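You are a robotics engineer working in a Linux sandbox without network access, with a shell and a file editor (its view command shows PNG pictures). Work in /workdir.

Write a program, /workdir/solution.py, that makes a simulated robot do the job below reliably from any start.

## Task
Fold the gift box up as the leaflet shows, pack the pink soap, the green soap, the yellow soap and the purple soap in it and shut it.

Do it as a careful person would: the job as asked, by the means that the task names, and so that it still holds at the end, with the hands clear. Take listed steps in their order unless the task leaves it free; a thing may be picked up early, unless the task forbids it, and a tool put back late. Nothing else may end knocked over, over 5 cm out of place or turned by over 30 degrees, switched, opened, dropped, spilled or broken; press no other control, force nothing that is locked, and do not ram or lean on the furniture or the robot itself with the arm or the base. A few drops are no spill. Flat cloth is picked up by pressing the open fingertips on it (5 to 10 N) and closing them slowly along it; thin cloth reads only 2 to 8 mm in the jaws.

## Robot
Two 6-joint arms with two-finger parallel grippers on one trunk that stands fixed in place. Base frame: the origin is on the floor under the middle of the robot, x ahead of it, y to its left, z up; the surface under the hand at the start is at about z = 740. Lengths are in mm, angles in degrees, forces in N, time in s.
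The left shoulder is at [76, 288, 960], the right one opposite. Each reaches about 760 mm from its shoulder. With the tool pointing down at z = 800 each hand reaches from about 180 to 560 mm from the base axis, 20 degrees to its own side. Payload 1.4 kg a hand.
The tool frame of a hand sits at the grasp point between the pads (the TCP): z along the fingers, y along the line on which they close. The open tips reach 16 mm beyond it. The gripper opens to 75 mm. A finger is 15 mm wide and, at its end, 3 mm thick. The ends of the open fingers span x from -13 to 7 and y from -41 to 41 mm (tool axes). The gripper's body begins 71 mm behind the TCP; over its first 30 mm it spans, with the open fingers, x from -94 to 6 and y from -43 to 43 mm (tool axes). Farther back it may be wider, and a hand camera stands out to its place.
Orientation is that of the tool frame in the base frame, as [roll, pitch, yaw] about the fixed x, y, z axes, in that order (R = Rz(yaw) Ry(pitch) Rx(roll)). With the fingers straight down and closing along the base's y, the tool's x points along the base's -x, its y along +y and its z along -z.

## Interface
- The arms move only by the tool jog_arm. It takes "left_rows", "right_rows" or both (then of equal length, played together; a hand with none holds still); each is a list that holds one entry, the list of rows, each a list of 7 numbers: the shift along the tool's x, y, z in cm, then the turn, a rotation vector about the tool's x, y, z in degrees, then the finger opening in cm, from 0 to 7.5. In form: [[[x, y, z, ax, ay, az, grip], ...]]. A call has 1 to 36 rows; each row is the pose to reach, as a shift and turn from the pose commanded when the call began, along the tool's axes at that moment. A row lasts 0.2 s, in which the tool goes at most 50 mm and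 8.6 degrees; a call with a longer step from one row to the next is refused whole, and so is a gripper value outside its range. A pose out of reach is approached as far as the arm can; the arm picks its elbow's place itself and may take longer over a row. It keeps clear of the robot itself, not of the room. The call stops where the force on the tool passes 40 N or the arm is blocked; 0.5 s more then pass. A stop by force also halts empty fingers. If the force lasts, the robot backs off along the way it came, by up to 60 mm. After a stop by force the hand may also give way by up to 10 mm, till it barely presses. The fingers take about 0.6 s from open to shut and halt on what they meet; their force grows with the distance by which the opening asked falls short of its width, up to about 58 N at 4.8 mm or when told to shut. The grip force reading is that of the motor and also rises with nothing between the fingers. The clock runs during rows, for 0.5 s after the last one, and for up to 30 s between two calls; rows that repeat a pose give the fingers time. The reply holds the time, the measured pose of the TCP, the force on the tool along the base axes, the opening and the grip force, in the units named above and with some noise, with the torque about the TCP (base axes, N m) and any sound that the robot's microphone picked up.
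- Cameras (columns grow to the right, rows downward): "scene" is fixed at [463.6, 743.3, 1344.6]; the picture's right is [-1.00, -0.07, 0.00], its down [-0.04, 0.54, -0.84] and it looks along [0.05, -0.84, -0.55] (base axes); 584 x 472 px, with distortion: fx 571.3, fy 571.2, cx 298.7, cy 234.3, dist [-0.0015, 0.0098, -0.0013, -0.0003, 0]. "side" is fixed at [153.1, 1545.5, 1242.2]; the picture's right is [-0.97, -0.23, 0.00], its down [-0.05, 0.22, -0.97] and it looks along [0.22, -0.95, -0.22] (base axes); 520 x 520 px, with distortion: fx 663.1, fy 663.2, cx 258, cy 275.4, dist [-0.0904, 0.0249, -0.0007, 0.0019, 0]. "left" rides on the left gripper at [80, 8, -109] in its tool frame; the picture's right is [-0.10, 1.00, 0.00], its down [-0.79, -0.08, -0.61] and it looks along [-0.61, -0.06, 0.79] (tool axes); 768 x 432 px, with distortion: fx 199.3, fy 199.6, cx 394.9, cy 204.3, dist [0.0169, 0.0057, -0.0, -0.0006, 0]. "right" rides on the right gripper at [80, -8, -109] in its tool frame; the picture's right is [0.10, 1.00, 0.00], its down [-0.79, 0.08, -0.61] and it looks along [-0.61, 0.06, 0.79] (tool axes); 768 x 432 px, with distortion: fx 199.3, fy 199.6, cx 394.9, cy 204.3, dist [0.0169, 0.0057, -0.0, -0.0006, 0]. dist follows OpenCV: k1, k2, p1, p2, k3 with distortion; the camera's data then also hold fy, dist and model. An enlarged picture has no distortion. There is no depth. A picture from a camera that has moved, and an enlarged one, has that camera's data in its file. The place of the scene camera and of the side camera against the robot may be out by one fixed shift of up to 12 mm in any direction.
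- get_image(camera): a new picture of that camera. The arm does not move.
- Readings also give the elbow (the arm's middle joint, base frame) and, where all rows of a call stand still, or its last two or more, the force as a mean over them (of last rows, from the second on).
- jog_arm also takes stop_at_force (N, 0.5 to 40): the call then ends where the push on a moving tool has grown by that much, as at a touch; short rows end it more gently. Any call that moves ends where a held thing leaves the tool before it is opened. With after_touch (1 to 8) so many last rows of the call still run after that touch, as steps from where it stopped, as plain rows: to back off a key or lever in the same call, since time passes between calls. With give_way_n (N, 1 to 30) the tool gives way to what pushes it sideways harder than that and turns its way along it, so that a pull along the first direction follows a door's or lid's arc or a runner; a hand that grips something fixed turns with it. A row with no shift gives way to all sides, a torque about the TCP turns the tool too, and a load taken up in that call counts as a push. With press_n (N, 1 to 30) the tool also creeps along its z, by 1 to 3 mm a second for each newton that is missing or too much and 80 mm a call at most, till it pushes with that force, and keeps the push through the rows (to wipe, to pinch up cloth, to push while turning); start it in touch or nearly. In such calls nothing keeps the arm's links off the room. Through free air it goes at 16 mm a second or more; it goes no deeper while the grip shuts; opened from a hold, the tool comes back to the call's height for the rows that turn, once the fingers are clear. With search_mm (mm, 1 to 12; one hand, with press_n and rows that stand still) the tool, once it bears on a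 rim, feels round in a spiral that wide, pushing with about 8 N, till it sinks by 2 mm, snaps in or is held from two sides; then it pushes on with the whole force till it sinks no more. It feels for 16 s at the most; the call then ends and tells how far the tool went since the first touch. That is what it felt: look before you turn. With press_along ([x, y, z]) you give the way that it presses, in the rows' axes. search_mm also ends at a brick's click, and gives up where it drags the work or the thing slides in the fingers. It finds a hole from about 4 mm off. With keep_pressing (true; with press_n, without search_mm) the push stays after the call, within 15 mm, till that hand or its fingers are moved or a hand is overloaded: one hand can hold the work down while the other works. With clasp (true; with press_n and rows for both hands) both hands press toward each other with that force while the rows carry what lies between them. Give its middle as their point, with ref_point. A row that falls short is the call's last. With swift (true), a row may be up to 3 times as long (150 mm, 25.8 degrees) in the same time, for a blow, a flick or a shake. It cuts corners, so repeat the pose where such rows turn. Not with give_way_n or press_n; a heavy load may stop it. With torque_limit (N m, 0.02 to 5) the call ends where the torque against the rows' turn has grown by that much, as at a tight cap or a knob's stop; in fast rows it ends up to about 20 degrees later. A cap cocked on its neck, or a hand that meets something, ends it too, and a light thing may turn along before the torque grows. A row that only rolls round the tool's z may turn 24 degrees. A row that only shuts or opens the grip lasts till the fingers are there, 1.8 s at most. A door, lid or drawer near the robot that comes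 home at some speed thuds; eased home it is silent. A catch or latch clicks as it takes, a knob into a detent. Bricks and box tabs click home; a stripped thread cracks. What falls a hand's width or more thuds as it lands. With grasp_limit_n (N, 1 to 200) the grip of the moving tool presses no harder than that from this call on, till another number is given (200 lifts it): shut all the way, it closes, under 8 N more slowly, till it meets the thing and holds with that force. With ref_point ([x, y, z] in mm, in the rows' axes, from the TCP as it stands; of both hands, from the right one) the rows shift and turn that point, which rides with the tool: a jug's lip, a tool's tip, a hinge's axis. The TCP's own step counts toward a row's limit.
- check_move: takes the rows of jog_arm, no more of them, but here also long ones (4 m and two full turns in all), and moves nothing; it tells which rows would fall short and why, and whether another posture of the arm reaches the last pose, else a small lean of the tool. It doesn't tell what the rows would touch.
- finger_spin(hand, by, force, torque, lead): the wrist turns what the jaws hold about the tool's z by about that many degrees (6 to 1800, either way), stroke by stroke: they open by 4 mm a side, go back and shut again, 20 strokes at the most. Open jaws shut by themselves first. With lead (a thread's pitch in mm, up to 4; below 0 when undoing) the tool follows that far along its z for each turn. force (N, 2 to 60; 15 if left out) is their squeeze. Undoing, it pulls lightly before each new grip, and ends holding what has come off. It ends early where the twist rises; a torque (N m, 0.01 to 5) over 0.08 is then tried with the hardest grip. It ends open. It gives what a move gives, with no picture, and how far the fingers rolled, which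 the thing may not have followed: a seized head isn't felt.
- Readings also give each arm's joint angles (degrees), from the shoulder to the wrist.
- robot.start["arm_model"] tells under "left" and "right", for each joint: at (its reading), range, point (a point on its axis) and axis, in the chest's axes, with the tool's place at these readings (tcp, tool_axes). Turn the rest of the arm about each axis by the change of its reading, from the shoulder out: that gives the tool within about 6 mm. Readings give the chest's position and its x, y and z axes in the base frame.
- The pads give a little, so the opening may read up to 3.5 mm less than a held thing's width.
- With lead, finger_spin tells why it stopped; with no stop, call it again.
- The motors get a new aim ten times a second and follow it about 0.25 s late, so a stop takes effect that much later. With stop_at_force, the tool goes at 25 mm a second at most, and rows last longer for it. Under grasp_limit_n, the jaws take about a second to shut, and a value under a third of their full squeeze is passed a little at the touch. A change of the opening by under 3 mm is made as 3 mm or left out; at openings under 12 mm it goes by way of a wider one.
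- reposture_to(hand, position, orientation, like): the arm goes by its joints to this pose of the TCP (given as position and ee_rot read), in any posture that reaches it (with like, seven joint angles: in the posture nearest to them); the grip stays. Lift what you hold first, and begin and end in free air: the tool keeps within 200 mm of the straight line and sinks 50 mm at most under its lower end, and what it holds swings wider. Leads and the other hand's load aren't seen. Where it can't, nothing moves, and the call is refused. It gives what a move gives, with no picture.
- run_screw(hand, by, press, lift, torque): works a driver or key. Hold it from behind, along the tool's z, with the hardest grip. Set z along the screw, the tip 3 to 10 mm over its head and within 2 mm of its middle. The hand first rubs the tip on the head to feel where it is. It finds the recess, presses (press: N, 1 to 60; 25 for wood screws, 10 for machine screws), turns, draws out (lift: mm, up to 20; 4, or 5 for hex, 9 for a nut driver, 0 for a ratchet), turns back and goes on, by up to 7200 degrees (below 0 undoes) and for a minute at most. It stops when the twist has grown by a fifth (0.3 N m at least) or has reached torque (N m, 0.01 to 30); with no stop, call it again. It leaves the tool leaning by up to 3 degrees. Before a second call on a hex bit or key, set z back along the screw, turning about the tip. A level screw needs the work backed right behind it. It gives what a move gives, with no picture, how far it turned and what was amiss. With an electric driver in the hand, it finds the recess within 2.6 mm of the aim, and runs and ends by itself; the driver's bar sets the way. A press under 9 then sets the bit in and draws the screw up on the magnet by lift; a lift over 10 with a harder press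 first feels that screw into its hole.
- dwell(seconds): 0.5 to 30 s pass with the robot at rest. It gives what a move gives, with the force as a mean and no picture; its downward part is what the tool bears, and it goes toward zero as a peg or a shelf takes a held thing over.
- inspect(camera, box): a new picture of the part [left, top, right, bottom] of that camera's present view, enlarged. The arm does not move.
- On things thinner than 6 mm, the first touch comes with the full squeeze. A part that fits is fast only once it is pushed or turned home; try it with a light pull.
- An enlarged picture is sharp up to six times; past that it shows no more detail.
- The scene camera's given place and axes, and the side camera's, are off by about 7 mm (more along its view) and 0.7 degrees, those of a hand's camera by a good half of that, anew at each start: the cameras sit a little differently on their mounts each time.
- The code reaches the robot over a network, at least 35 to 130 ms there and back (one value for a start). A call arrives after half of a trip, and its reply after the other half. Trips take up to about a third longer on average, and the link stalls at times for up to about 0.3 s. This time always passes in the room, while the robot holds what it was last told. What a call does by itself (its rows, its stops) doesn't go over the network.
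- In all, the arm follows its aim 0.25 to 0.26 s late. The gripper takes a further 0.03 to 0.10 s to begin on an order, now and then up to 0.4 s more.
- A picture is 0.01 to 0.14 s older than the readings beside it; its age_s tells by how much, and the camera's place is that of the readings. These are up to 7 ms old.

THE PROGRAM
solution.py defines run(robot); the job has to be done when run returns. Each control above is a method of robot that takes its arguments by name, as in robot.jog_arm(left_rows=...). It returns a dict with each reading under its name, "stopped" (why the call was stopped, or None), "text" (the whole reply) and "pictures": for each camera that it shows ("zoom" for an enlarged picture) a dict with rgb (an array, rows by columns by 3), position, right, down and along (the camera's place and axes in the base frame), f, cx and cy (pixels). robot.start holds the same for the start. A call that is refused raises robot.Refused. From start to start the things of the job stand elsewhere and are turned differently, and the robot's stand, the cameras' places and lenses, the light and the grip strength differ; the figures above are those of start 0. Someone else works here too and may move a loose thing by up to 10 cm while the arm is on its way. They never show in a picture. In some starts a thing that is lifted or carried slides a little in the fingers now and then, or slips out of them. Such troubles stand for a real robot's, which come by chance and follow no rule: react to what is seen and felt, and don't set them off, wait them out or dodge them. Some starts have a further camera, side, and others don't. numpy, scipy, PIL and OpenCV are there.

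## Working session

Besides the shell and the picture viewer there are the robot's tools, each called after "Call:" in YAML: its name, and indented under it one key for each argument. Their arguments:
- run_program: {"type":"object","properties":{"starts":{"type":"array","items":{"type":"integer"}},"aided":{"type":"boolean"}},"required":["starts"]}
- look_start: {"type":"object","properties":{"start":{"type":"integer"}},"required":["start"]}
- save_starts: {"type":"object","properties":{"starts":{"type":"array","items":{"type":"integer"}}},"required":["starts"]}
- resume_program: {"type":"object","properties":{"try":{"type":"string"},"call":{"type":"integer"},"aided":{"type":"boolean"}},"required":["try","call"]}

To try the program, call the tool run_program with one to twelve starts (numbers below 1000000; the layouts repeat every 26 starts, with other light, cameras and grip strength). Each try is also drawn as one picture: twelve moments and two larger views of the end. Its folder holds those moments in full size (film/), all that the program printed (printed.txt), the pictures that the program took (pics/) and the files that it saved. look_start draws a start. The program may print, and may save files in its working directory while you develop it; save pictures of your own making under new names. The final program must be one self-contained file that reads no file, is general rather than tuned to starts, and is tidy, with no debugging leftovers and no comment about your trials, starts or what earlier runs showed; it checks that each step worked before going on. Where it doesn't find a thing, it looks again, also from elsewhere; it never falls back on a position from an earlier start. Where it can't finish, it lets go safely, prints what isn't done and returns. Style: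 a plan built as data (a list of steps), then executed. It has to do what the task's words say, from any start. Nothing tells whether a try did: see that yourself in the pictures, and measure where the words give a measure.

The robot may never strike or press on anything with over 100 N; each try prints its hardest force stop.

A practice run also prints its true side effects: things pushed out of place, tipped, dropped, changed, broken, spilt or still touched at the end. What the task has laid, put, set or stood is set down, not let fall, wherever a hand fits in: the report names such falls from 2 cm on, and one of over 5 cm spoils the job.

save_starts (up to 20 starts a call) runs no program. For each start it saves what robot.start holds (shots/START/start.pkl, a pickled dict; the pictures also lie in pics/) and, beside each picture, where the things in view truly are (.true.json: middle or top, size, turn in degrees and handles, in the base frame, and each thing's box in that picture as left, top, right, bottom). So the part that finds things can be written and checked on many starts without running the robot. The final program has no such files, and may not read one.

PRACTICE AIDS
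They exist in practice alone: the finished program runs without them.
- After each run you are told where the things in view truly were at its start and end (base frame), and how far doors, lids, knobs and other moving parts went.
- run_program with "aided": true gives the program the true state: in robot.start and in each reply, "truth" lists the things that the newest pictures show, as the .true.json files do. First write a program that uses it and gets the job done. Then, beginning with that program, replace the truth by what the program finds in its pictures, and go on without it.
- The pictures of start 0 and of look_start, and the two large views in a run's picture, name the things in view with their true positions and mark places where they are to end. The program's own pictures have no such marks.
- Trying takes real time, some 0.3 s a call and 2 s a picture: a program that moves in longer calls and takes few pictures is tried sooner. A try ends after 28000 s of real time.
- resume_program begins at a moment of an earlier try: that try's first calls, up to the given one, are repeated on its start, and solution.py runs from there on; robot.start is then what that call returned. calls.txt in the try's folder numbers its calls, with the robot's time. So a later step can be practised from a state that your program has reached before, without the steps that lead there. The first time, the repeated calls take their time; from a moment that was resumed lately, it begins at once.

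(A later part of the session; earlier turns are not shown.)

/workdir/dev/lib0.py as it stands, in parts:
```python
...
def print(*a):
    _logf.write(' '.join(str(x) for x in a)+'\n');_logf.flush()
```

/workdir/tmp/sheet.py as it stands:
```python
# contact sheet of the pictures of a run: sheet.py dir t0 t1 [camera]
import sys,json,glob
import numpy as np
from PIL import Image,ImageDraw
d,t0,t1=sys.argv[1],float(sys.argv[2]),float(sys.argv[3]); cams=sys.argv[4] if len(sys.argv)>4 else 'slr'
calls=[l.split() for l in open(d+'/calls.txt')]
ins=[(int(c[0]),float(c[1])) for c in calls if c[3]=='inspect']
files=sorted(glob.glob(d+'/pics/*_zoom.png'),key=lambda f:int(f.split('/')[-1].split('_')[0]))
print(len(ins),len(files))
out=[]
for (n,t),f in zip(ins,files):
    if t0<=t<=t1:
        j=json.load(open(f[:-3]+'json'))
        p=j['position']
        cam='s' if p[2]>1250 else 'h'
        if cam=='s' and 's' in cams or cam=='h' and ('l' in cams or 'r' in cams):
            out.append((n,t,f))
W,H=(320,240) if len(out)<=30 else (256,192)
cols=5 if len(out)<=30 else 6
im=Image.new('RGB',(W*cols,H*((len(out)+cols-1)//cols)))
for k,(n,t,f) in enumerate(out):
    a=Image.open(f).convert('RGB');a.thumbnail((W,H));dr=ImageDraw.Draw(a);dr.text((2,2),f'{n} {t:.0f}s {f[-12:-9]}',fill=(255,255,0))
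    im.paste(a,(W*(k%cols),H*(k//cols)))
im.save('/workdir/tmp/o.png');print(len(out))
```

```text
truly, parts that move: gift box left lid wing turns from 90 (shut) to 0 (open) degrees: 0 at the start, 0 to 0.3 on the way, 0.3 at the end; gift box left back ear turns from 90 (shut) to 0 (open) degrees: 0 at the start, -14.8 to 155.8 on the way, 89.3 at the end; gift box left side turns from 90 (shut) to 0 (open) degrees: -0 at the start, -0 to 141.6 on the way, 88.6 at the end; gift box lid turns from 90 (shut) to 0 (open) degrees: -0 at the start, -0.2 to 0.2 on the way, 0 at the end; gift box back wall turns from 90 (shut) to 0 (open) degrees: -0 at the start, -0.5 to 0.4 on the way, -0 at the end; gift box left front ear turns from 90 (shut) to 0 (open) degrees: -0 at the start, -14.8 to 144.9 on the way, 89.8 at the end; gift box lid flap turns from 90 (shut) to 0 (open) degrees: 0 at the start, 0 to 0 on the way, 0 at the end; gift box right lid wing turns from 90 (shut) to 0 (open) degrees: 0 at the start, 0 to 0.1 on the way, 0.1 at the end
Stopped: it did not work to click the tabs into their slots. Not done: click the tabs into their slots, fold the left wing up, fold the right wing up, fold the flap up, raise the back wall, pack the pink soap, pack the green soap, pack the yellow soap, pack the purple soap, shut the lid

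start 143: the program ran to its end; ended at 1234 s after 793 calls; force stops 0; side effects: none; picture: runs/075_start143/film.png
truly, at the start (base frame, mm): gift box middle [454.0, 32.0, 741.0], turned 5.0 degrees; soap middle [698.0, -162.0, 754.0], turned -67.0 degrees; gift box inside top [454.0, 34.0, 743.0], turned 5.0 degrees; soap middle [636.0, -189.0, 754.0], turned -27.0 degrees; soap middle [573.0, -215.0, 754.0], turned 13.0 degrees; soap middle [510.0, -242.0, 754.0], turned 53.0 degrees; gift box left back ear middle [337.0, 108.0, 741.0], turned to 0.0 degrees (shut 90.0, open 0.0); gift box left side middle [344.0, 23.0, 741.0], turned to -0.0 degrees (shut 90.0, open 0.0); gift box left lid wing middle [340.0, 192.0, 741.0], turned to 0.0 degrees (shut 90.0, open 0.0); gift box left front ear middle [352.0, -64.0, 741.0], turned to -0.0 degrees (shut 90.0, open 0.0); gift box back wall middle [447.0, 118.0, 741.0], turned to -0.0 degrees (shut 90.0, open 0.0); gift box inner wall middle [467.0, -107.0, 741.0], turned to -0.0 degrees (shut 90.0, open 0.0); gift box wall top middle [464.0, -80.0, 741.0], turned to -0.0 degrees (shut 90.0, open 0.0); gift box lid middle [440.0, 198.0, 741.0], turned to -0.0 degrees (shut 90.0, open 0.0); gift box front wall middle [462.0, -53.0, 741.0], turned to -0.0 degrees (shut 90.0, open 0.0); gift box lid flap middle [433.0, 274.0, 741.0], turned to 0.0 degrees (shut 90.0, open 0.0)
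truly, at the end (base frame, mm): gift box middle [374.0, 88.0, 741.0], turned 175.0 degrees; soap middle [416.0, 100.0, 753.0], turned -4.0 degrees; gift box inside top [374.0, 86.0, 743.0], turned 175.0 degrees; soap middle [386.0, 60.0, 753.0], turned 37.0 degrees; soap middle [357.0, 104.0, 753.0], turned 147.0 degrees; soap middle [332.0, 68.0, 753.0], turned -143.0 degrees; washcloth middle [476.0, 567.0, 761.0], its own corners [[522.0, 511.0, 743.0], [434.0, 571.0, 743.0], [405.0, 681.0, 749.0], [601.0, 571.0, 745.0]], 40% lying open; wing nut middle [561.0, -450.0, 758.0], turned 180.0 degrees; wing nut middle [561.0, -400.0, 758.0], turned 180.0 degrees; wing nut middle [561.0, -500.0, 758.0], turned 180.0 degrees; wing nut middle [561.0, -350.0, 758.0], turned 180.0 degrees; parts holder middle [679.0, -425.0, 750.0], turned -90.0 degrees; long wall middle [709.0, -450.0, 773.0], turned 180.0 degrees; short wall middle [709.0, -400.0, 773.0], turned 180.0 degrees; long wall middle [709.0, -500.0, 773.0], turned 180.0 degrees; short wall middle [709.0, -350.0, 773.0], turned 180.0 degrees
truly, parts that move: gift box left back ear turns from 90 (shut) to 0 (open) degrees: 0 at the start, -6.8 to 158.5 on the way, 89.4 at the end; gift box left side turns from 90 (shut) to 0 (open) degrees: -0 at the start, -0 to 137.8 on the way, 89.5 at the end; gift box left lid wing turns from 90 (shut) to 0 (open) degrees: 0 at the start, 0 to 160.2 on the way, 90.8 at the end; gift box left front ear turns from 90 (shut) to 0 (open) degrees: -0 at the start, -6.8 to 140.8 on the way, 89.6 at the end; gift box back wall turns from 90 (shut) to 0 (open) degrees: -0 at the start, -0.4 to 90.6 on the way, 87.5 at the end; gift box inner wall turns from 90 (shut) to 0 (open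) degrees: -0 at the start, -0 to 111.4 on the way, 88.5 at the end; gift box wall top turns from 90 (shut) to 0 (open) degrees: -0 at the start, -0.2 to 93.2 on the way, 90.7 at the end; gift box lid turns from 90 (shut) to 0 (open) degrees: -0 at the start, -0 to 94.5 on the way, 94.5 at the end

start 180: the program ran to its end; ended at 1414 s after 943 calls; force stops 1, the hardest at 40 N; side effects: none; picture: runs/075_start180/film.png
truly, at the start (base frame, mm): gift box middle [502.0, 113.0, 741.0], turned -23.0 degrees; soap middle [613.0, -170.0, 754.0], turned -97.0 degrees; gift box inside top [502.0, 114.0, 743.0], turned -23.0 degrees; soap middle [546.0, -161.0, 754.0], turned -57.0 degrees; soap middle [478.0, -153.0, 754.0], turned -17.0 degrees; soap middle [411.0, -144.0, 754.0], turned 23.0 degrees; gift box left front ear middle [366.0, 76.0, 741.0], turned to -0.0 degrees (shut 90.0, open 0.0); gift box left side middle [400.0, 156.0, 741.0], turned to -0.0 degrees (shut 90.0, open 0.0); gift box front wall middle [468.0, 34.0, 741.0], turned to -0.0 degrees (shut 90.0, open 0.0); gift box wall top middle [457.0, 9.0, 741.0], turned to -0.0 degrees (shut 90.0, open 0.0); gift box inner wall middle [447.0, -16.0, 741.0], turned to -0.0 degrees (shut 90.0, open 0.0); gift box left back ear middle [433.0, 235.0, 741.0], turned to 0.0 degrees (shut 90.0, open 0.0); soap tray middle [512.0, -157.0, 745.0], turned 83.0 degrees; gift box back wall middle [535.0, 192.0, 741.0], turned to -0.0 degrees (shut 90.0, open 0.0); wing nut middle [561.0, -350.0, 758.0], turned 180.0 degrees; gift box left lid wing middle [476.0, 307.0, 741.0], turned to 0.0 degrees (shut 90.0, open 0.0)
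truly, at the end (base frame, mm): gift box middle [462.0, 32.0, 741.0], turned 23.0 degrees; soap middle [429.0, 1.0, 753.0], turned 48.0 degrees; gift box inside top [462.0, 34.0, 743.0], turned 23.0 degrees; soap middle [435.0, 44.0, 753.0], turned 100.0 degrees; soap middle [483.0, 21.0, 753.0], turned 166.0 degrees; soap middle [489.0, 66.0, 753.0], turned 176.0 degrees; washcloth middle [476.0, 567.0, 761.0], its own corners [[522.0, 511.0, 743.0], [434.0, 571.0, 743.0], [405.0, 681.0, 749.0], [601.0, 571.0, 745.0]], 40% lying open; wing nut middle [561.0, -500.0, 758.0], turned 180.0 degrees; wing nut middle [561.0, -450.0, 758.0], turned 180.0 degrees; wing nut middle [561.0, -400.0, 758.0], turned 180.0 degrees; wing nut middle [561.0, -350.0, 758.0], turned 180.0 degrees; gift box back wall middle [438.0, 90.0, 766.0], turned to 87.4 degrees (shut 90.0, open 0.0); gift box left back ear middle [385.0, 63.0, 766.0], turned to 89.4 degrees (shut 90.0, open 0.0); gift box right back ear middle [495.0, 109.0, 766.0], turned to 89.4 degrees (shut 90.0, open 0.0); long wall middle [709.0, -500.0, 773.0], turned 180.0 degrees; parts holder middle [679.0, -425.0, 750.0], turned -90.0 degrees
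truly, parts that move: gift box left front ear turns from 90 (shut) to 0 (open) degrees: -0 at the start, -7.2 to 146.2 on the way, 89.6 at the end; gift box left side turns from 90 (shut) to 0 (open) degrees: -0 at the start, -0 to 138 on the way, 89.4 at the end; gift box front wall turns from 90 (shut) to 0 (open) degrees: -0 at the start, -0 to 90.8 on the way, 89.4 at the end; gift box wall top turns from 90 (shut) to 0 (open) degrees: -0 at the start, -0.3 to 91.6 on the way, 90.1 at the end; gift box inner wall turns from 90 (shut) to 0 (open) degrees: -0 at the start, -0 to 111 on the way, 89.1 at the end; gift box left back ear turns from 90 (shut) to 0 (open) degrees: 0 at the start, -7.2 to 156.8 on the way, 89.4 at the end; gift box back wall turns from 90 (shut) to 0 (open) degrees: -0 at the start, -0.8 to 90.5 on the way, 87.4 at the end; gift box left lid wing turns from 90 (shut) to 0 (open) degrees: 0 at the start, 0 to 160.9 on the way, 91.3 at the end
```

```bash
cd /workdir; cat > tmp/calls.py <<'E'
import sys
L=[l.split() for l in open(f'/workdir/runs/{sys.argv[1]}_start{sys.argv[2]}/calls.txt')]
s='';p=0
for l in L:
    t=float(l[1]);k=l[3][0]
    if float(sys.argv[3])<=t<=float(sys.argv[4]):
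        if k=='i':
            if not s.endswith('i'): s+=' |%.0f(%s) '%(t,l[0])
            s+='i'
        else: s+=' %s%.0f'%(k,t-p)
    p=t
print(s)
E
python3 tmp/calls.py 075 141 400 900; echo; python3 tmp/calls.py 075 139 1050 1700; python3 tmp/sheet.py runs/075_start141 520 900; cp tmp/o.png tmp/o141.png
```

```text
 j3 j2 j2 j1 j1 j1 j6 j6 |421(263) iii j4 j5 |431(268) iii j1 j1 j1 j1 j1 j1 j2 j2 j2 j3 d4 j3 j3 j2 j2 j1 j1 j1 j5 j4 |472(291) iii j4 j5 |482(296) iii j1 j1 j1 j1 j2 j2 j2 j4 d4 j3 j3 j2 j2 j1 j1 j1 j5 j4 |522(317) iii j6 |528(321) iii j1 j1 j1 j1 j2 j2 j1 j3 j1 j2 j1 |544(335) iii j4 j6 j5 |559(341) iii j1 j1 j1 j2 j2 j2 j4 d4 j3 j3 j2 j2 j1 j1 j1 j6 j5 |601(361) iii j7 j3 |611(366) iii j1 j1 j1 j1 j1 j1 j1 j1 j1 j3 j1 j1 j2 j2 j5 d3 j3 j1 j2 j1 j3 j7 |655(391) iii j8 |663(395) iii j1 j1 j1 j1 j1 j2 j1 j4 j1 j1 j1 |680(409) iii j5 j6 j5 |696(415) iii j1 j1 j1 j1 j1 j2 j1 j1 j5 j3 j1 j2 j1 j2 j1 j1 j1 j2 j1 j1 j2 j1 j2 j1 j1 j2 j1 j2 j1 j1 j1 j6 j6 |754(451) iii j5 |760(455) iii j1 j1 j1 j5 |768(462) iii j5 |773(466) iii j1 j1 j1 j5 |782(473) iii j5 |787(477) iii j1 j1 j1 j5 |795(484) iii j5 |801(488) iii j1 j1 j1 j5 |809(495) iii j5 |814(499) iii j1 j1 j1 j5 |823(506) iii j5 |828(510) iii j1 j1 j1 j5 |836(517) iii

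 |1050(910) iiii j5 |1056(915) i j7 |1063(917) i j1 j1 j1 j3 j2 j7 |1078(924) iii j1 j2 j1 j1 j2 |1085(932) iiiiiiiii j8 |1095(942) i j1 j1 j3 j2 j6 |1108(948) iii j1 j2 j1 j1 j2 |1116(956) iiiiii j6 j4 j7 |1133(965) ii j1 j1 j1 j1 j1 j2 j7 j3 j1 j1 j1 j1 j1 j2 j2 d4 j1 j1 j1 j5 j4 |1175(988) iii j4 j5 |1184(993) iii j1 j1 j2 j7 j3 j1 j1 j1 j1 j1 j1 j1 j1 j1 j5 j4 |1217(1012) iii j5 j5 |1227(1017) iii j1 j1 j1 j2 j7 j3 j1 j1 j1 j1 j1 j2 j2 d4 j1 j1 j1 j5 j5 |1268(1039) iii j10 |1278(1043) iii j7 j4 j5 |1294(1049) ii j1 j1 j1 j2 j7 j3 j1 j1 j1 j1 j1 j1 j1 j1 j1 j1 j5 j5 |1329(1069) iii j7 |1336(1073) iii j11 j2 |1348(1078) iii j1 j1 j1 j1 j2 j1 j2 j1 j1 j1 |1362(1091) iii j5 j4 j5 |1376(1097) ii j1 j1 j2 j7 j3 j1 j1 j1 j1 j1 j1 j1 j1 j1 j5 j5 |1410(1115) iii j7 |1417(1119) iii j1 j1 j1 j1 j1 j2 j1 j2 j1 j1 j1 |1430(1133) iii j5 j5 j4 |1444(1139) ii j1 j1 j1 j1 j2 j7 j3 j1 j1 j1 j1 j1 j1 j1 j1 j1 j6 j5 |1480(1159) iii j7 |1487(1163) iii j1 j1 j2 j1 j4 j1 j2 j1 |1500(1174) iii j4 j5 j4 |1513(1180) ii j1 j1 j1 j1 j2 j7 j3 j1 j1 j1 j1 j1 j1 j1 j1 j1 j5 j5 |1549(1200) iii j7 |1556(1204) iii j1 j1 j1 j1 j1 j2 j1 j2 j1 j1 j1 |1569(1218) iii j6 |1575(1222) iii j1 j1 j2 j2 j1 j2 j1 j2 j1 |1587(1234) iii j4 j5 j4 |1601(1240) ii j1 j1 j1 j1 j2 j7 j3 j1 j1 j1 j1 j1 j1 j1 j1 j1 j5 j5 |1636(1260) iii j9 |1645(1264) iii j1 j1 j1 j5
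187 187
69
```

View /workdir/tmp/o141.png

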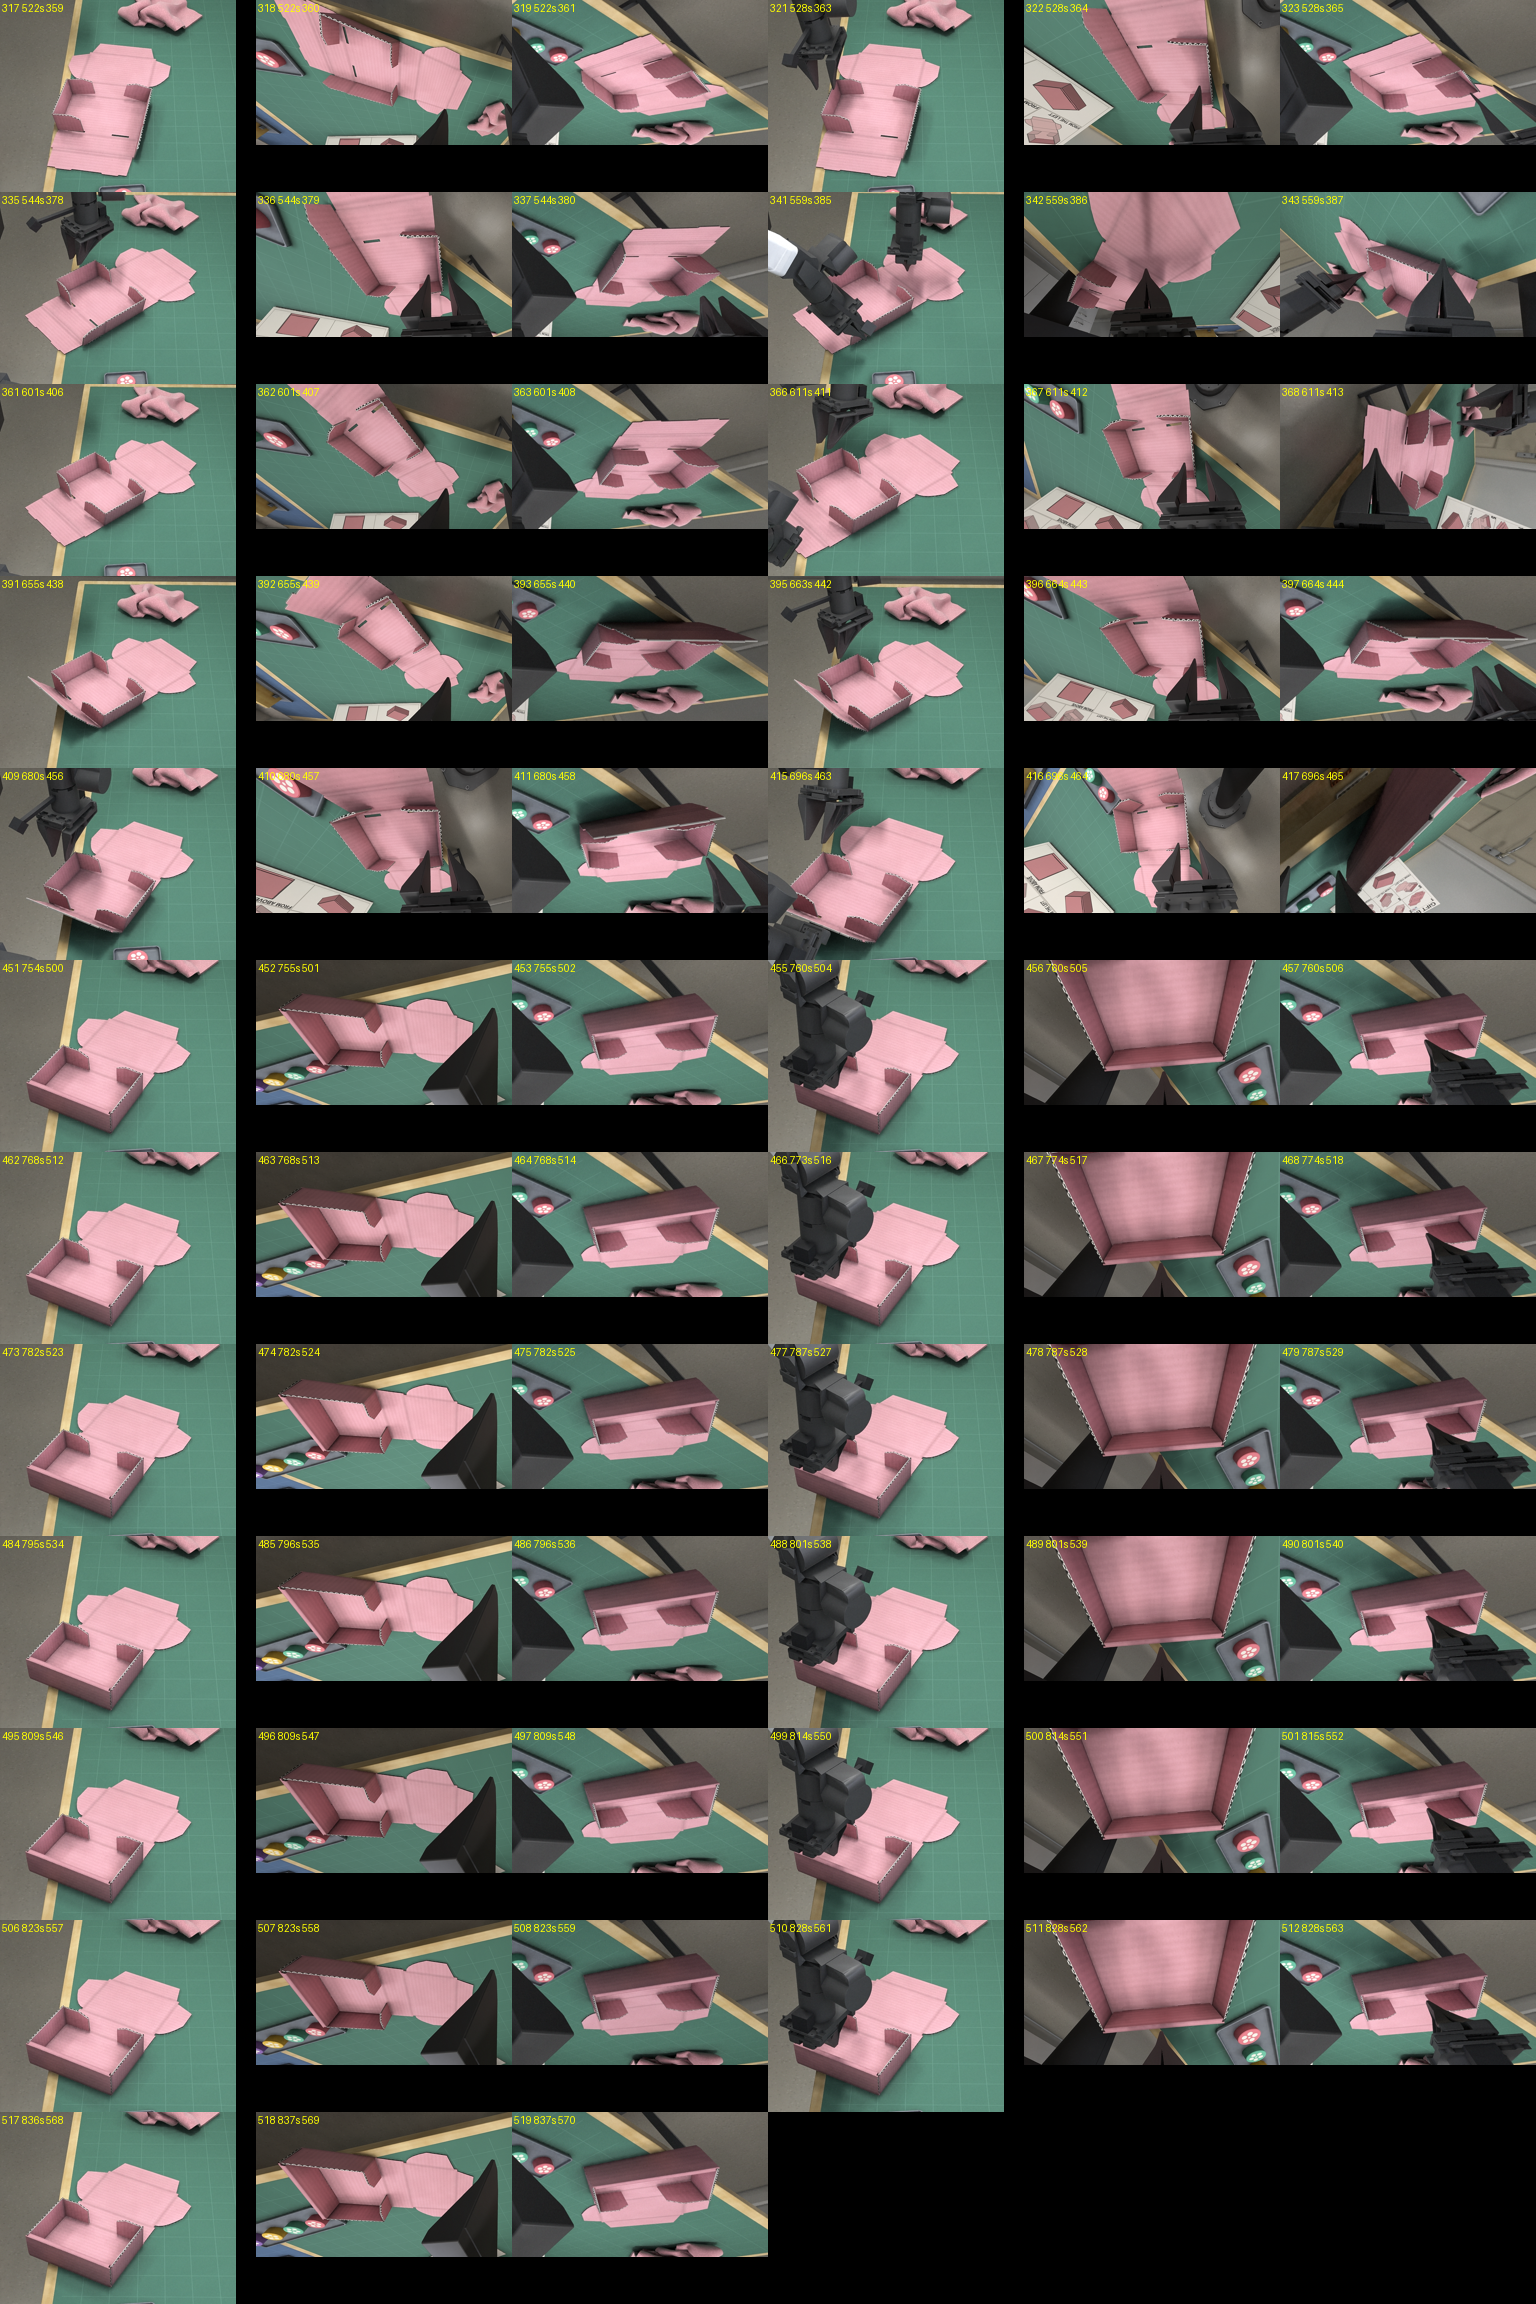

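```bash
cd /workdir && cat src/z_plan.py && cat src/f_work.py
```

```text
# ---------------------------------------------------------------- the plan

# The stages come in this order. A step that comes up again is only done again if its fold has sagged.
PLAN = [
    [Pinch(name, along=0, length=48.2, squeeze=13.5, over=142, rest=74)
     for name in ('left side', 'right side')],
    [Ear(name, over=152, rest=75) for name in ('left front ear', 'right front ear')]
    + [Ear(name, over=165, rest=75) for name in ('left back ear', 'right back ear')],
    [FrontWall()],
    [Roll(), Lock()],
    [Pinch(name, along=180, length=40.3, squeeze=12, over=162, rest=86)
     for name in ('left wing', 'right wing')],
    [Pinch('flap', along=0, length=40.3, squeeze=16.5, over=100, rest=45)],
    [Ear(name, over=160, rest=86) for name in ('left back ear', 'right back ear')],
    [BackWall()],
    [Pack('pink', (-40, -17)), Pack('green', (-16, 23)),
     Pack('yellow', (16, -17)), Pack('purple', (40, 23))],
    [BackWall(), Shut()],
]
MOST_SETBACKS = 6


def attempt(work, step, choice):
    """Bring the hands up to the box, make sure that it still lies so, and do the step."""
    planned = work.box
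    hands = [Hand(work, arm, way) for arm, way in choice]
    work.park(*(work.arms if len(hands) == 2 else [work.other(hands[0].arm)]))
    step.fetch(work, *hands)
    [dev.log('  way', hand.arm.name, [d for d in hand.way.detail if np.isscalar(d)], 'cost', float(hand.way.cost), 'rating', rating(work, hand.arm, hand.way, work.box.pose[None])) for hand in hands]  #D
    goals = {hand.arm: hand.way.aims[0].placed(*hand.frame) for hand in hands}
    for arm in work.lower_first(goals):
        if arm in goals:
            work.travel(arm, goals[arm])
    if not work.look(moving_on=False) or work.box.distance(planned) > 20:
        raise Setback('the box is not where it was')
    hands = [Hand(work, arm, way) for arm, way in choice]
    for hand in hands:
        hand.follow(hand.way.aims[0])
        work.settle(hand.arm)
    step.act(work, *hands)
    work.tries[step] += 1
    if len(hands) == 2:
        work.park(*work.arms)
    step.check(work)


def next_move(work, steps, later):
    """One of the steps and how to do it, or else a slide toward a place where one can be done."""
    if steps[0].in_turn:
        steps, later = steps[:1], steps[1:] + later
    for step in steps:
        step.prepare(work)
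        least = DOABLE + 2 * min(work.setbacks[step], 2)
        if choice := best_ways(work, step, work.box.pose, least):
            return step, choice
    for step in later:
        step.prepare(work)
    turning = max(work.box.angles['left side'], work.box.angles['right side']) > 55
    for least in (GOOD, FAIR, DOABLE + 0.3):
        if leg := first_leg(work, steps, later, Slide(turning), least):
            arm, way, poses = leg
            return Slide(turning, poses), [(arm, way)]
    for step in steps:
        if choice := best_ways(work, step, work.box.pose, 0.5):
            return step, choice
    raise Setback('there is no good place for the box')


def complete(work, stage, next_stage=()):
    """Work at a stage until the pictures show all its steps done."""
    for _ in range(15 * len(stage)):
        steps = [step for step in stage if not step.done(work)]
        if not steps:
            return
        step = steps[0]
        if work.tries[step] >= step.most_tries or work.setbacks[step] >= MOST_SETBACKS:
            break
        try:
            step, choice = next_move(work, steps, [step for step in next_stage if not step.done(work)])
            dev.step(work, step)  #D
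            attempt(work, step, choice)
        except Setback:
            import sys; dev.log('SETBACK', sys.exc_info()[1])  #D
            work.setbacks[step if step in stage else steps[0]] += 1
            work.withdraw()
            step.check(work)
    raise Stuck(f'it did not work to {step}')


def run(robot):
    dev.take(robot.start.get('truth'))  #D
    work, left = Workplace(robot), list(PLAN)
    try:
        work.get_ready()
        while left:
            dev.mark(work, len(PLAN) - len(left))  #D
            complete(work, *left[:2])
            left.pop(0)
    except Exception as trouble:
        import traceback; dev.log('STUCK', trouble, traceback.format_exc())  #D
        undone = [str(step) for stage in left for step in stage if not (work.box and step.done(work))]
        print(f'Stopped: {trouble}. Not done:', ', '.join(dict.fromkeys(undone)))
    work.withdraw()


# ---------------------------------------------------------------- looking and getting about

FLAT = dict.fromkeys(NAMES, 0.0)
ROUGH, CALIBRATED = (12, 3.0), (1.5, 0.2)  # the slack of a hand's camera
PARKING = [vec(out, *reach, lean, roll) for out in (-60, -40, -22)  # joint angles
           for reach in ((10, 92, 68), (-14, 118, 66)) for lean in (90, 115)
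           for roll in range(-90, 91, 45)]


class Sighting:
    """Where a hand's camera was seen to be against the blank, and what the joints read."""

    def __init__(self, arm, view, pose, information):
        self.arm, self.joints = arm, arm.joints
        self.picture, self.balls = view.picture, view.balls
        self.eye, self.axes, self.pose = view.eye, view.axes, pose
        spread = np.linalg.inv(information + np.eye(6) / 100) + np.diag([0.4] * 3 + [0.01] * 3)
        self.whiten = np.linalg.inv(np.linalg.cholesky(spread))

    def miss(self, pose):
        """By how many standard deviations the arm's model misses it if the blank lies so."""
        eye, axes = self.arm.true_camera(self.joints)
        (origin, turn), (seen_origin, seen_turn) = placement(pose), placement(self.pose)
        back = seen_turn @ turn.T
        return self.whiten @ np.r_[seen_origin + back @ (eye - origin) - self.eye,
                                   rotation_vector(back @ axes @ self.axes.T)]

    def view(self):
        """The picture, from where the arm's model now puts the camera."""
        return View(self.picture, *self.arm.true_camera(self.joints), self.balls, CALIBRATED)


class Workplace(Body):
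    """The robot, with what it knows of the box and the table."""

    def __init__(self, robot):
        super().__init__(robot)
        pictures = robot.start['pictures']
        self.lenses = {name: {**picture, 'rgb': picture['rgb'][..., :0]}
                       for name, picture in pictures.items()}
        self.scene, self.scene_slack = camera_pose(pictures['scene']), (7, 0.7)
        self.hand_slack = ROUGH
        self.box = self.table = None
        self.doubts = []  # other shapes that the box may have, as long as the pictures leave doubt
        self.soaps = {}  # where the top of each soap was last seen
        self.packed = {}  # where in the box frame those lie that are within its walls
        self.borrowed = {}  # from where an arm has taken the soap that it holds
        self.parked = set()
        self.tries, self.setbacks = Counter(), Counter()

    def camera(self, arm=None, aim=None):
        """The scene camera, or an arm's camera as it stands or would stand at an aim."""
        if not arm:
            return Camera(self.lenses['scene'], *self.scene)
        joints = arm.joints_at(aim)[0] if aim else arm.joints
        return Camera(self.lenses[arm.name], *arm.true_camera(joints))

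    def view(self, arm=None, points=None):
        """A picture from an arm's or the scene camera, framing some points if it sees them."""
        camera = self.camera(arm)
        balls = np.vstack([each.balls(each.actual().but(gap=each.gap)) for each in self.arms])
        low, high = ZERO[:2], camera.size
        if points is not None:
            pixels = camera.pixels(points[camera.sees(points, balls)])
            if len(pixels) < 0.08 * len(points):
                return None
            margin = 15 + 0.12 * np.ptp(pixels, axis=0).max()
            low, high = np.maximum(pixels.min(0) - margin, 0), np.minimum(pixels.max(0) + margin, high)
        reply = self.robot.inspect(camera=arm.name if arm else 'scene',
                                   box=[int(edge) for edge in (*low, *high)])
        picture = reply['pictures']['zoom']
        if arm:
            view = View(picture, *arm.true_camera(arm.joints_behind(picture)), balls, self.hand_slack)
        else:
            view = View(picture, *self.scene, balls, self.scene_slack)
        dev.view(self, view, arm, picture, balls)  #D
        return view

    def views(self, points=None):
        return [view for arm in (None, *self.arms) if (view := self.view(arm, points))]

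    def box_points(self):
        return np.vstack([box.points() for box in (self.box, *self.doubts)])

    def clearance(self, arm, aim):
        """How far an arm at an aim stays from the other, its limits, the box and all around."""
        other, balls = self.other(arm), arm.balls(aim, PADDING)
        gaps = [apart(balls, other.balls(other.aim, PADDING)) - 8, 8 * (arm.spare(aim) + 2)]
        if self.table:
            gaps.append(self.table.clearance(balls[:, :3], balls[:, 3]).min())
            gaps.append(apart(balls, np.pad(self.box_points(), ((0, 0), (0, 1)))))
        return min(gaps)

    def route(self, arm, goal):
        """A way over to a goal that is as clear of everything as its ends allow, or None."""
        def clearance(way):
            halves = [start.toward(end, 0.5) for start, end in zip(way[:-2], way[1:-1])]
            return min(self.clearance(arm, aim) for aim in way[:-1] + halves)

        options = []
        for height in (60, 85, 120, 160, 210, 260):
            way = arm.arc(goal, height)
            options.append((clearance(way), way))
            if options[-1][0] > 20:
                break
        room, way = max(options, key=lambda option: option[0])
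        return way if room > min(0, self.clearance(arm, arm.aim), self.clearance(arm, goal)) - 6 else None

    def travel(self, arm, *goals):
        """Take a hand over to the first goal to which it has a free way, and gently down."""
        way = next(filter(None, (self.route(arm, goal) for goal in goals)), None)
        if not way:
            raise Setback(f'the {arm.name} hand has no free way')
        self.parked.discard(arm.name)
        *way, goal = way
        parts = np.linspace(0, 1, 2 + int(norm(way[-1].point - goal.point) / 14))
        self.move({arm: way + [way[-1].toward(goal, part) for part in parts]}, step=40, turn=7.5)

    def lower_first(self, goals):
        """The arms by the room that they have above them, at their goals or where they are."""
        def headroom(arm):
            own, others = (goals.get(each, each.aim) for each in (arm, self.other(arm)))
            return apart(arm.balls(own.shifted(80 * UP)), self.other(arm).balls(others))

        return sorted(self.arms, key=headroom)

    def park(self, *arms):
        """Put arms aside where they hide least from the scene camera and see most themselves."""
        points = self.box_points() if self.box else MAP[45:75:4, 90:150:4].reshape(-1, 3)

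        def merit(arm, aim):
            balls = arm.balls(aim)
            return (2 * self.camera().sees(points, balls).mean()
                    + self.camera(arm, aim).sees(points, balls).mean()
                    + min(self.clearance(arm, aim), 40) / 10)

        for arm in self.lower_first({})[::-1]:
            if arm in arms and arm.name not in self.parked:
                self.travel(arm, *sorted(map(arm.aim_at, PARKING), key=lambda aim: -merit(arm, aim))[:30])
                self.parked.add(arm.name)

    def withdraw(self):
        """Let go of whatever the hands touch and put the arms aside, as far as that goes."""
        for arm in self.arms:
            with suppress(Setback):
                self.put_back(arm)
            with suppress(Setback):
                if self.table and arm.name not in self.parked:
                    self.let_go(arm, min(75, arm.gap + 25))
        for arm in self.arms * 2:
            with suppress(Setback):
                self.park(arm)

    def viewpoints(self, arm, points, count, seed=0):
        """Unlike poses from which a hand's camera sees the points well, in a short round."""
        poses = []
        for values in np.random.default_rng(seed).uniform(
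                [280, -250, 805, 0, 0, 0], [580, 450, 920, 360, 35, 360], (2000, 6)):
            aim = Aim(values[:3], leaning(*values[3:]), 75)
            if arm.spare(aim) > 8 and self.clearance(arm, aim) > 35:
                camera = self.camera(arm, aim)
                seen = camera.sees(points, arm.balls(aim)).mean()
                poses.append((seen - norm(camera.eye - points.mean(0)) / 700, arm.joints_at(aim)[0]))
        poses = [joints for _, joints in sorted(poses, key=lambda pose: -pose[0])[:6 * count]]
        chosen = [arm.joints]
        for _ in range(min(count, len(poses))):
            distances = norm((np.array(poses)[:, None] - chosen) * [2, 1.5, 1.5, 1.5, 1.5, 0.5])
            chosen.append(poses.pop(distances.min(1).argmax()))
        here, aims = chosen.pop(0), []
        while chosen:
            here = chosen.pop(abs(np.array(chosen) - here).max(1).argmin())
            aims.append(arm.aim_at(here))
        return aims

    def look_from_elsewhere(self, points, seed):
        arm = min(self.arms, key=lambda arm: norm(arm.base - points.mean(0)))
        self.park(self.other(arm))
        for aim in self.viewpoints(arm, points, 1, seed):
            self.travel(arm, aim)

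    def look(self, *loose, moving_on=True):
        """Bring the box's model up to date; loose lists the folds that it may now have.

        If the pictures leave doubt, the hands make room and look from other sides.
        """
        for attempt in range(6):
            views = self.views(self.box_points() if attempt < 3 else None)
            box, lead = tracked(self.box, views, loose)
            if lead < 0 and attempt > 1:
                box, lead = tracked(searched(self.box.angles, views)[0], views, loose)
            sure = lead > max(3, 9 - 2 * attempt)
            dev.looked(self, box, sure, views, loose)  #D
            if sure or not moving_on:
                self.box, self.doubts = box, []
                return sure
            self.doubts = [box]
            if len(self.parked) < 2 and not attempt:
                self.park(*self.arms)
            else:
                self.look_from_elsewhere(self.box_points(), attempt)
        raise Stuck('the box cannot be made out')

    def spot_soaps(self, middle, reach):
        """Note the soaps that show round a place, as the nearest camera sees them."""
        found = {}
        for view in sorted(self.views(square(middle, reach, 10).reshape(-1, 3)),
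                           key=lambda view: -norm(view.eye[:2] - middle[:2])):
            found.update(soaps_in(view, middle, reach))
        origin, axes = placement(self.box.pose)
        for colour, top in found.items():
            self.soaps[colour], self.packed[colour] = top, ((top - origin) @ axes)[:2]
            if (abs(self.packed[colour] - [0, 2]) > [83, 54]).any():
                del self.packed[colour]
        dev.spotted(self, found)  #D
        return found

    def find_soap(self, colour):
        """Look for a soap where it is likely to be, then all over the table, then from elsewhere."""
        tiles = MAP[25:125:25, 25:175:25].reshape(-1, 3)
        tiles = tiles[self.table.footing(tiles) > -60]
        in_box = placement(self.box.pose)[0]

        def likely():
            others = [top for name, top in self.soaps.items() if name not in self.packed]
            return self.soaps.get(colour, np.mean(others or [in_box], axis=0))

        for attempt, target in enumerate([None, None, None, in_box, *tiles[::2]]):
            place = likely()
            squares = [(place, 55), *((tile, 110) for tile in tiles[norm(tiles - place).argsort()])]
            if any(colour in self.spot_soaps(*each) for each in squares):
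                return
            if len(self.parked) < 2 and not attempt:
                self.park(*self.arms)
            else:
                target = likely() if target is None else target
                self.look_from_elsewhere(square(target, 70, 10).reshape(-1, 3), attempt)
        raise Stuck(f'the {colour} soap is nowhere to be seen')

    def holds_soap(self, arm):
        return arm.name in self.borrowed and abs(arm.gap - 2 * SOAP_RADIUS) < 7

    def take_up(self, arm, aim):
        self.borrowed[arm.name] = aim
        arm.aim = aim
        self.move({arm: [aim] * 6}, grasp_limit_n=14)
        dev.soap('gripped', self, arm)  #D
        self.move({arm: [arm.lifted(aim, 65)]})
        if not self.holds_soap(arm):
            raise Setback('there is no soap between the fingers')

    def set_down(self, arm, aim, leeway=np.inf):
        self.move({arm: [aim.shifted(UP * 12)]})
        self.move({arm: [aim] * 2}, step=5)
        dev.soap('lowered', self, arm)  #D
        if arm.actual(TIP).point[2] > aim.point[2] + leeway:
            raise Setback('something is under the soap')
        del self.borrowed[arm.name]
        self.move({arm: [aim.but(gap=RELEASING)] * 2}, grasp_limit_n=200)
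        self.move({arm: [arm.lifted(arm.aim, 85)]})

    def put_back(self, arm):
        """Set a soap that is still in the hand down where it came from."""
        if self.holds_soap(arm):
            aim = self.borrowed[arm.name]
            arm.aim = arm.aim.but(point=arm.actual(TIP).point, at=TIP, gap=HOLDING)
            self.travel(arm, arm.lifted(aim, 60))
            self.settle(arm)
            self.set_down(arm, aim)
        self.borrowed.pop(arm.name, None)

    def survey(self):
        """Find the flat blank and chart the table around it."""
        views = self.views()
        box, _ = refined(searched(FLAT, views)[0], views, COARSE)
        due, shown = support(box, views)
        if shown.sum() < max(100, 0.5 * due.sum()):
            self.parked.clear()
            self.park(*self.arms)
            raise Setback('the blank is not in sight')
        self.box, self.table = box, Table(views, box)

    def sightings(self, arm):
        """Look at the blank from many sides; each view gives the camera's place against it."""
        found = []
        for aim in self.viewpoints(arm, self.box.points(), 12):
            try:
                self.travel(arm, aim)
            except Setback:
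                continue
            view = self.view(arm)
            swivel(view, self.box)
            box, information = refined(self.box, [view], COARSE)
            due, shown = support(box, [view])
            if shown.sum() > max(80, 0.65 * due.sum()):
                found.append(Sighting(arm, view, box.pose, information))
        self.park(arm)
        if len(found) < 6:
            raise Setback(f'the {arm.name} camera saw the blank too seldom')
        return found

    def calibrate(self):
        """Find the errors of both arms and of the scene camera from pictures of the blank."""
        def misses(values):
            for arm, errors in zip(self.arms, values[3:].reshape(2, 4, 6)):
                arm.offset, arm.sag, arm.mount, arm.foot = USUAL_ERRORS + ERROR_SPREAD * errors
            pose = self.box.pose + values[:3]
            return np.r_[values[3:], np.ravel([sighting.miss(pose) for sighting in found])]

        self.survey()
        self.park(*self.arms)
        found = self.sightings(self.arms[0]) + self.sightings(self.arms[1])
        values = least_squares(misses, np.zeros(51), loss='soft_l1', f_scale=2).x
        good = norm(misses(values)[48:].reshape(-1, 6)) < 6
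        dev.log('calibrated', self.box.pose + values[:3] - dev.truth_pose(), len(found), np.sort(norm(misses(values)[48:].reshape(-1, 6)))[[len(found) // 2, -3, -2, -1]], 'worst', abs(values[3:]).max(), abs(values[3:]).argmax())  #D
        found = list(itertools.compress(found, good))
        values = least_squares(misses, values).x
        misses(values)
        for arm in self.arms:
            arm.aim = arm.actual()
        if np.count_nonzero(~good) > 2:
            raise Setback('the blank has moved meanwhile')
        self.box, self.hand_slack = Box(self.box.pose + values[:3], FLAT), CALIBRATED
        self.calibrate_scene()
        self.table = Table(itertools.chain(map(Sighting.view, found), self.views()), self.box)

    def get_ready(self):
        for _ in range(3):
            with suppress(Setback):
                return self.calibrate()
        raise Stuck('the blank cannot be made out')

    def calibrate_scene(self):
        view = self.view(None, self.box.points())
        if view:
            refined(self.box, [view], COARSE, pose_slack=0.01)
            due, shown = support(self.box, [view])
            dev.log('scene', view.eye - self.scene[0], due.sum(), shown.sum())  #D
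            if shown.sum() > max(150, 0.6 * due.sum()):
                self.scene, self.scene_slack = (view.eye, view.axes), (1.0, 0.05)
```

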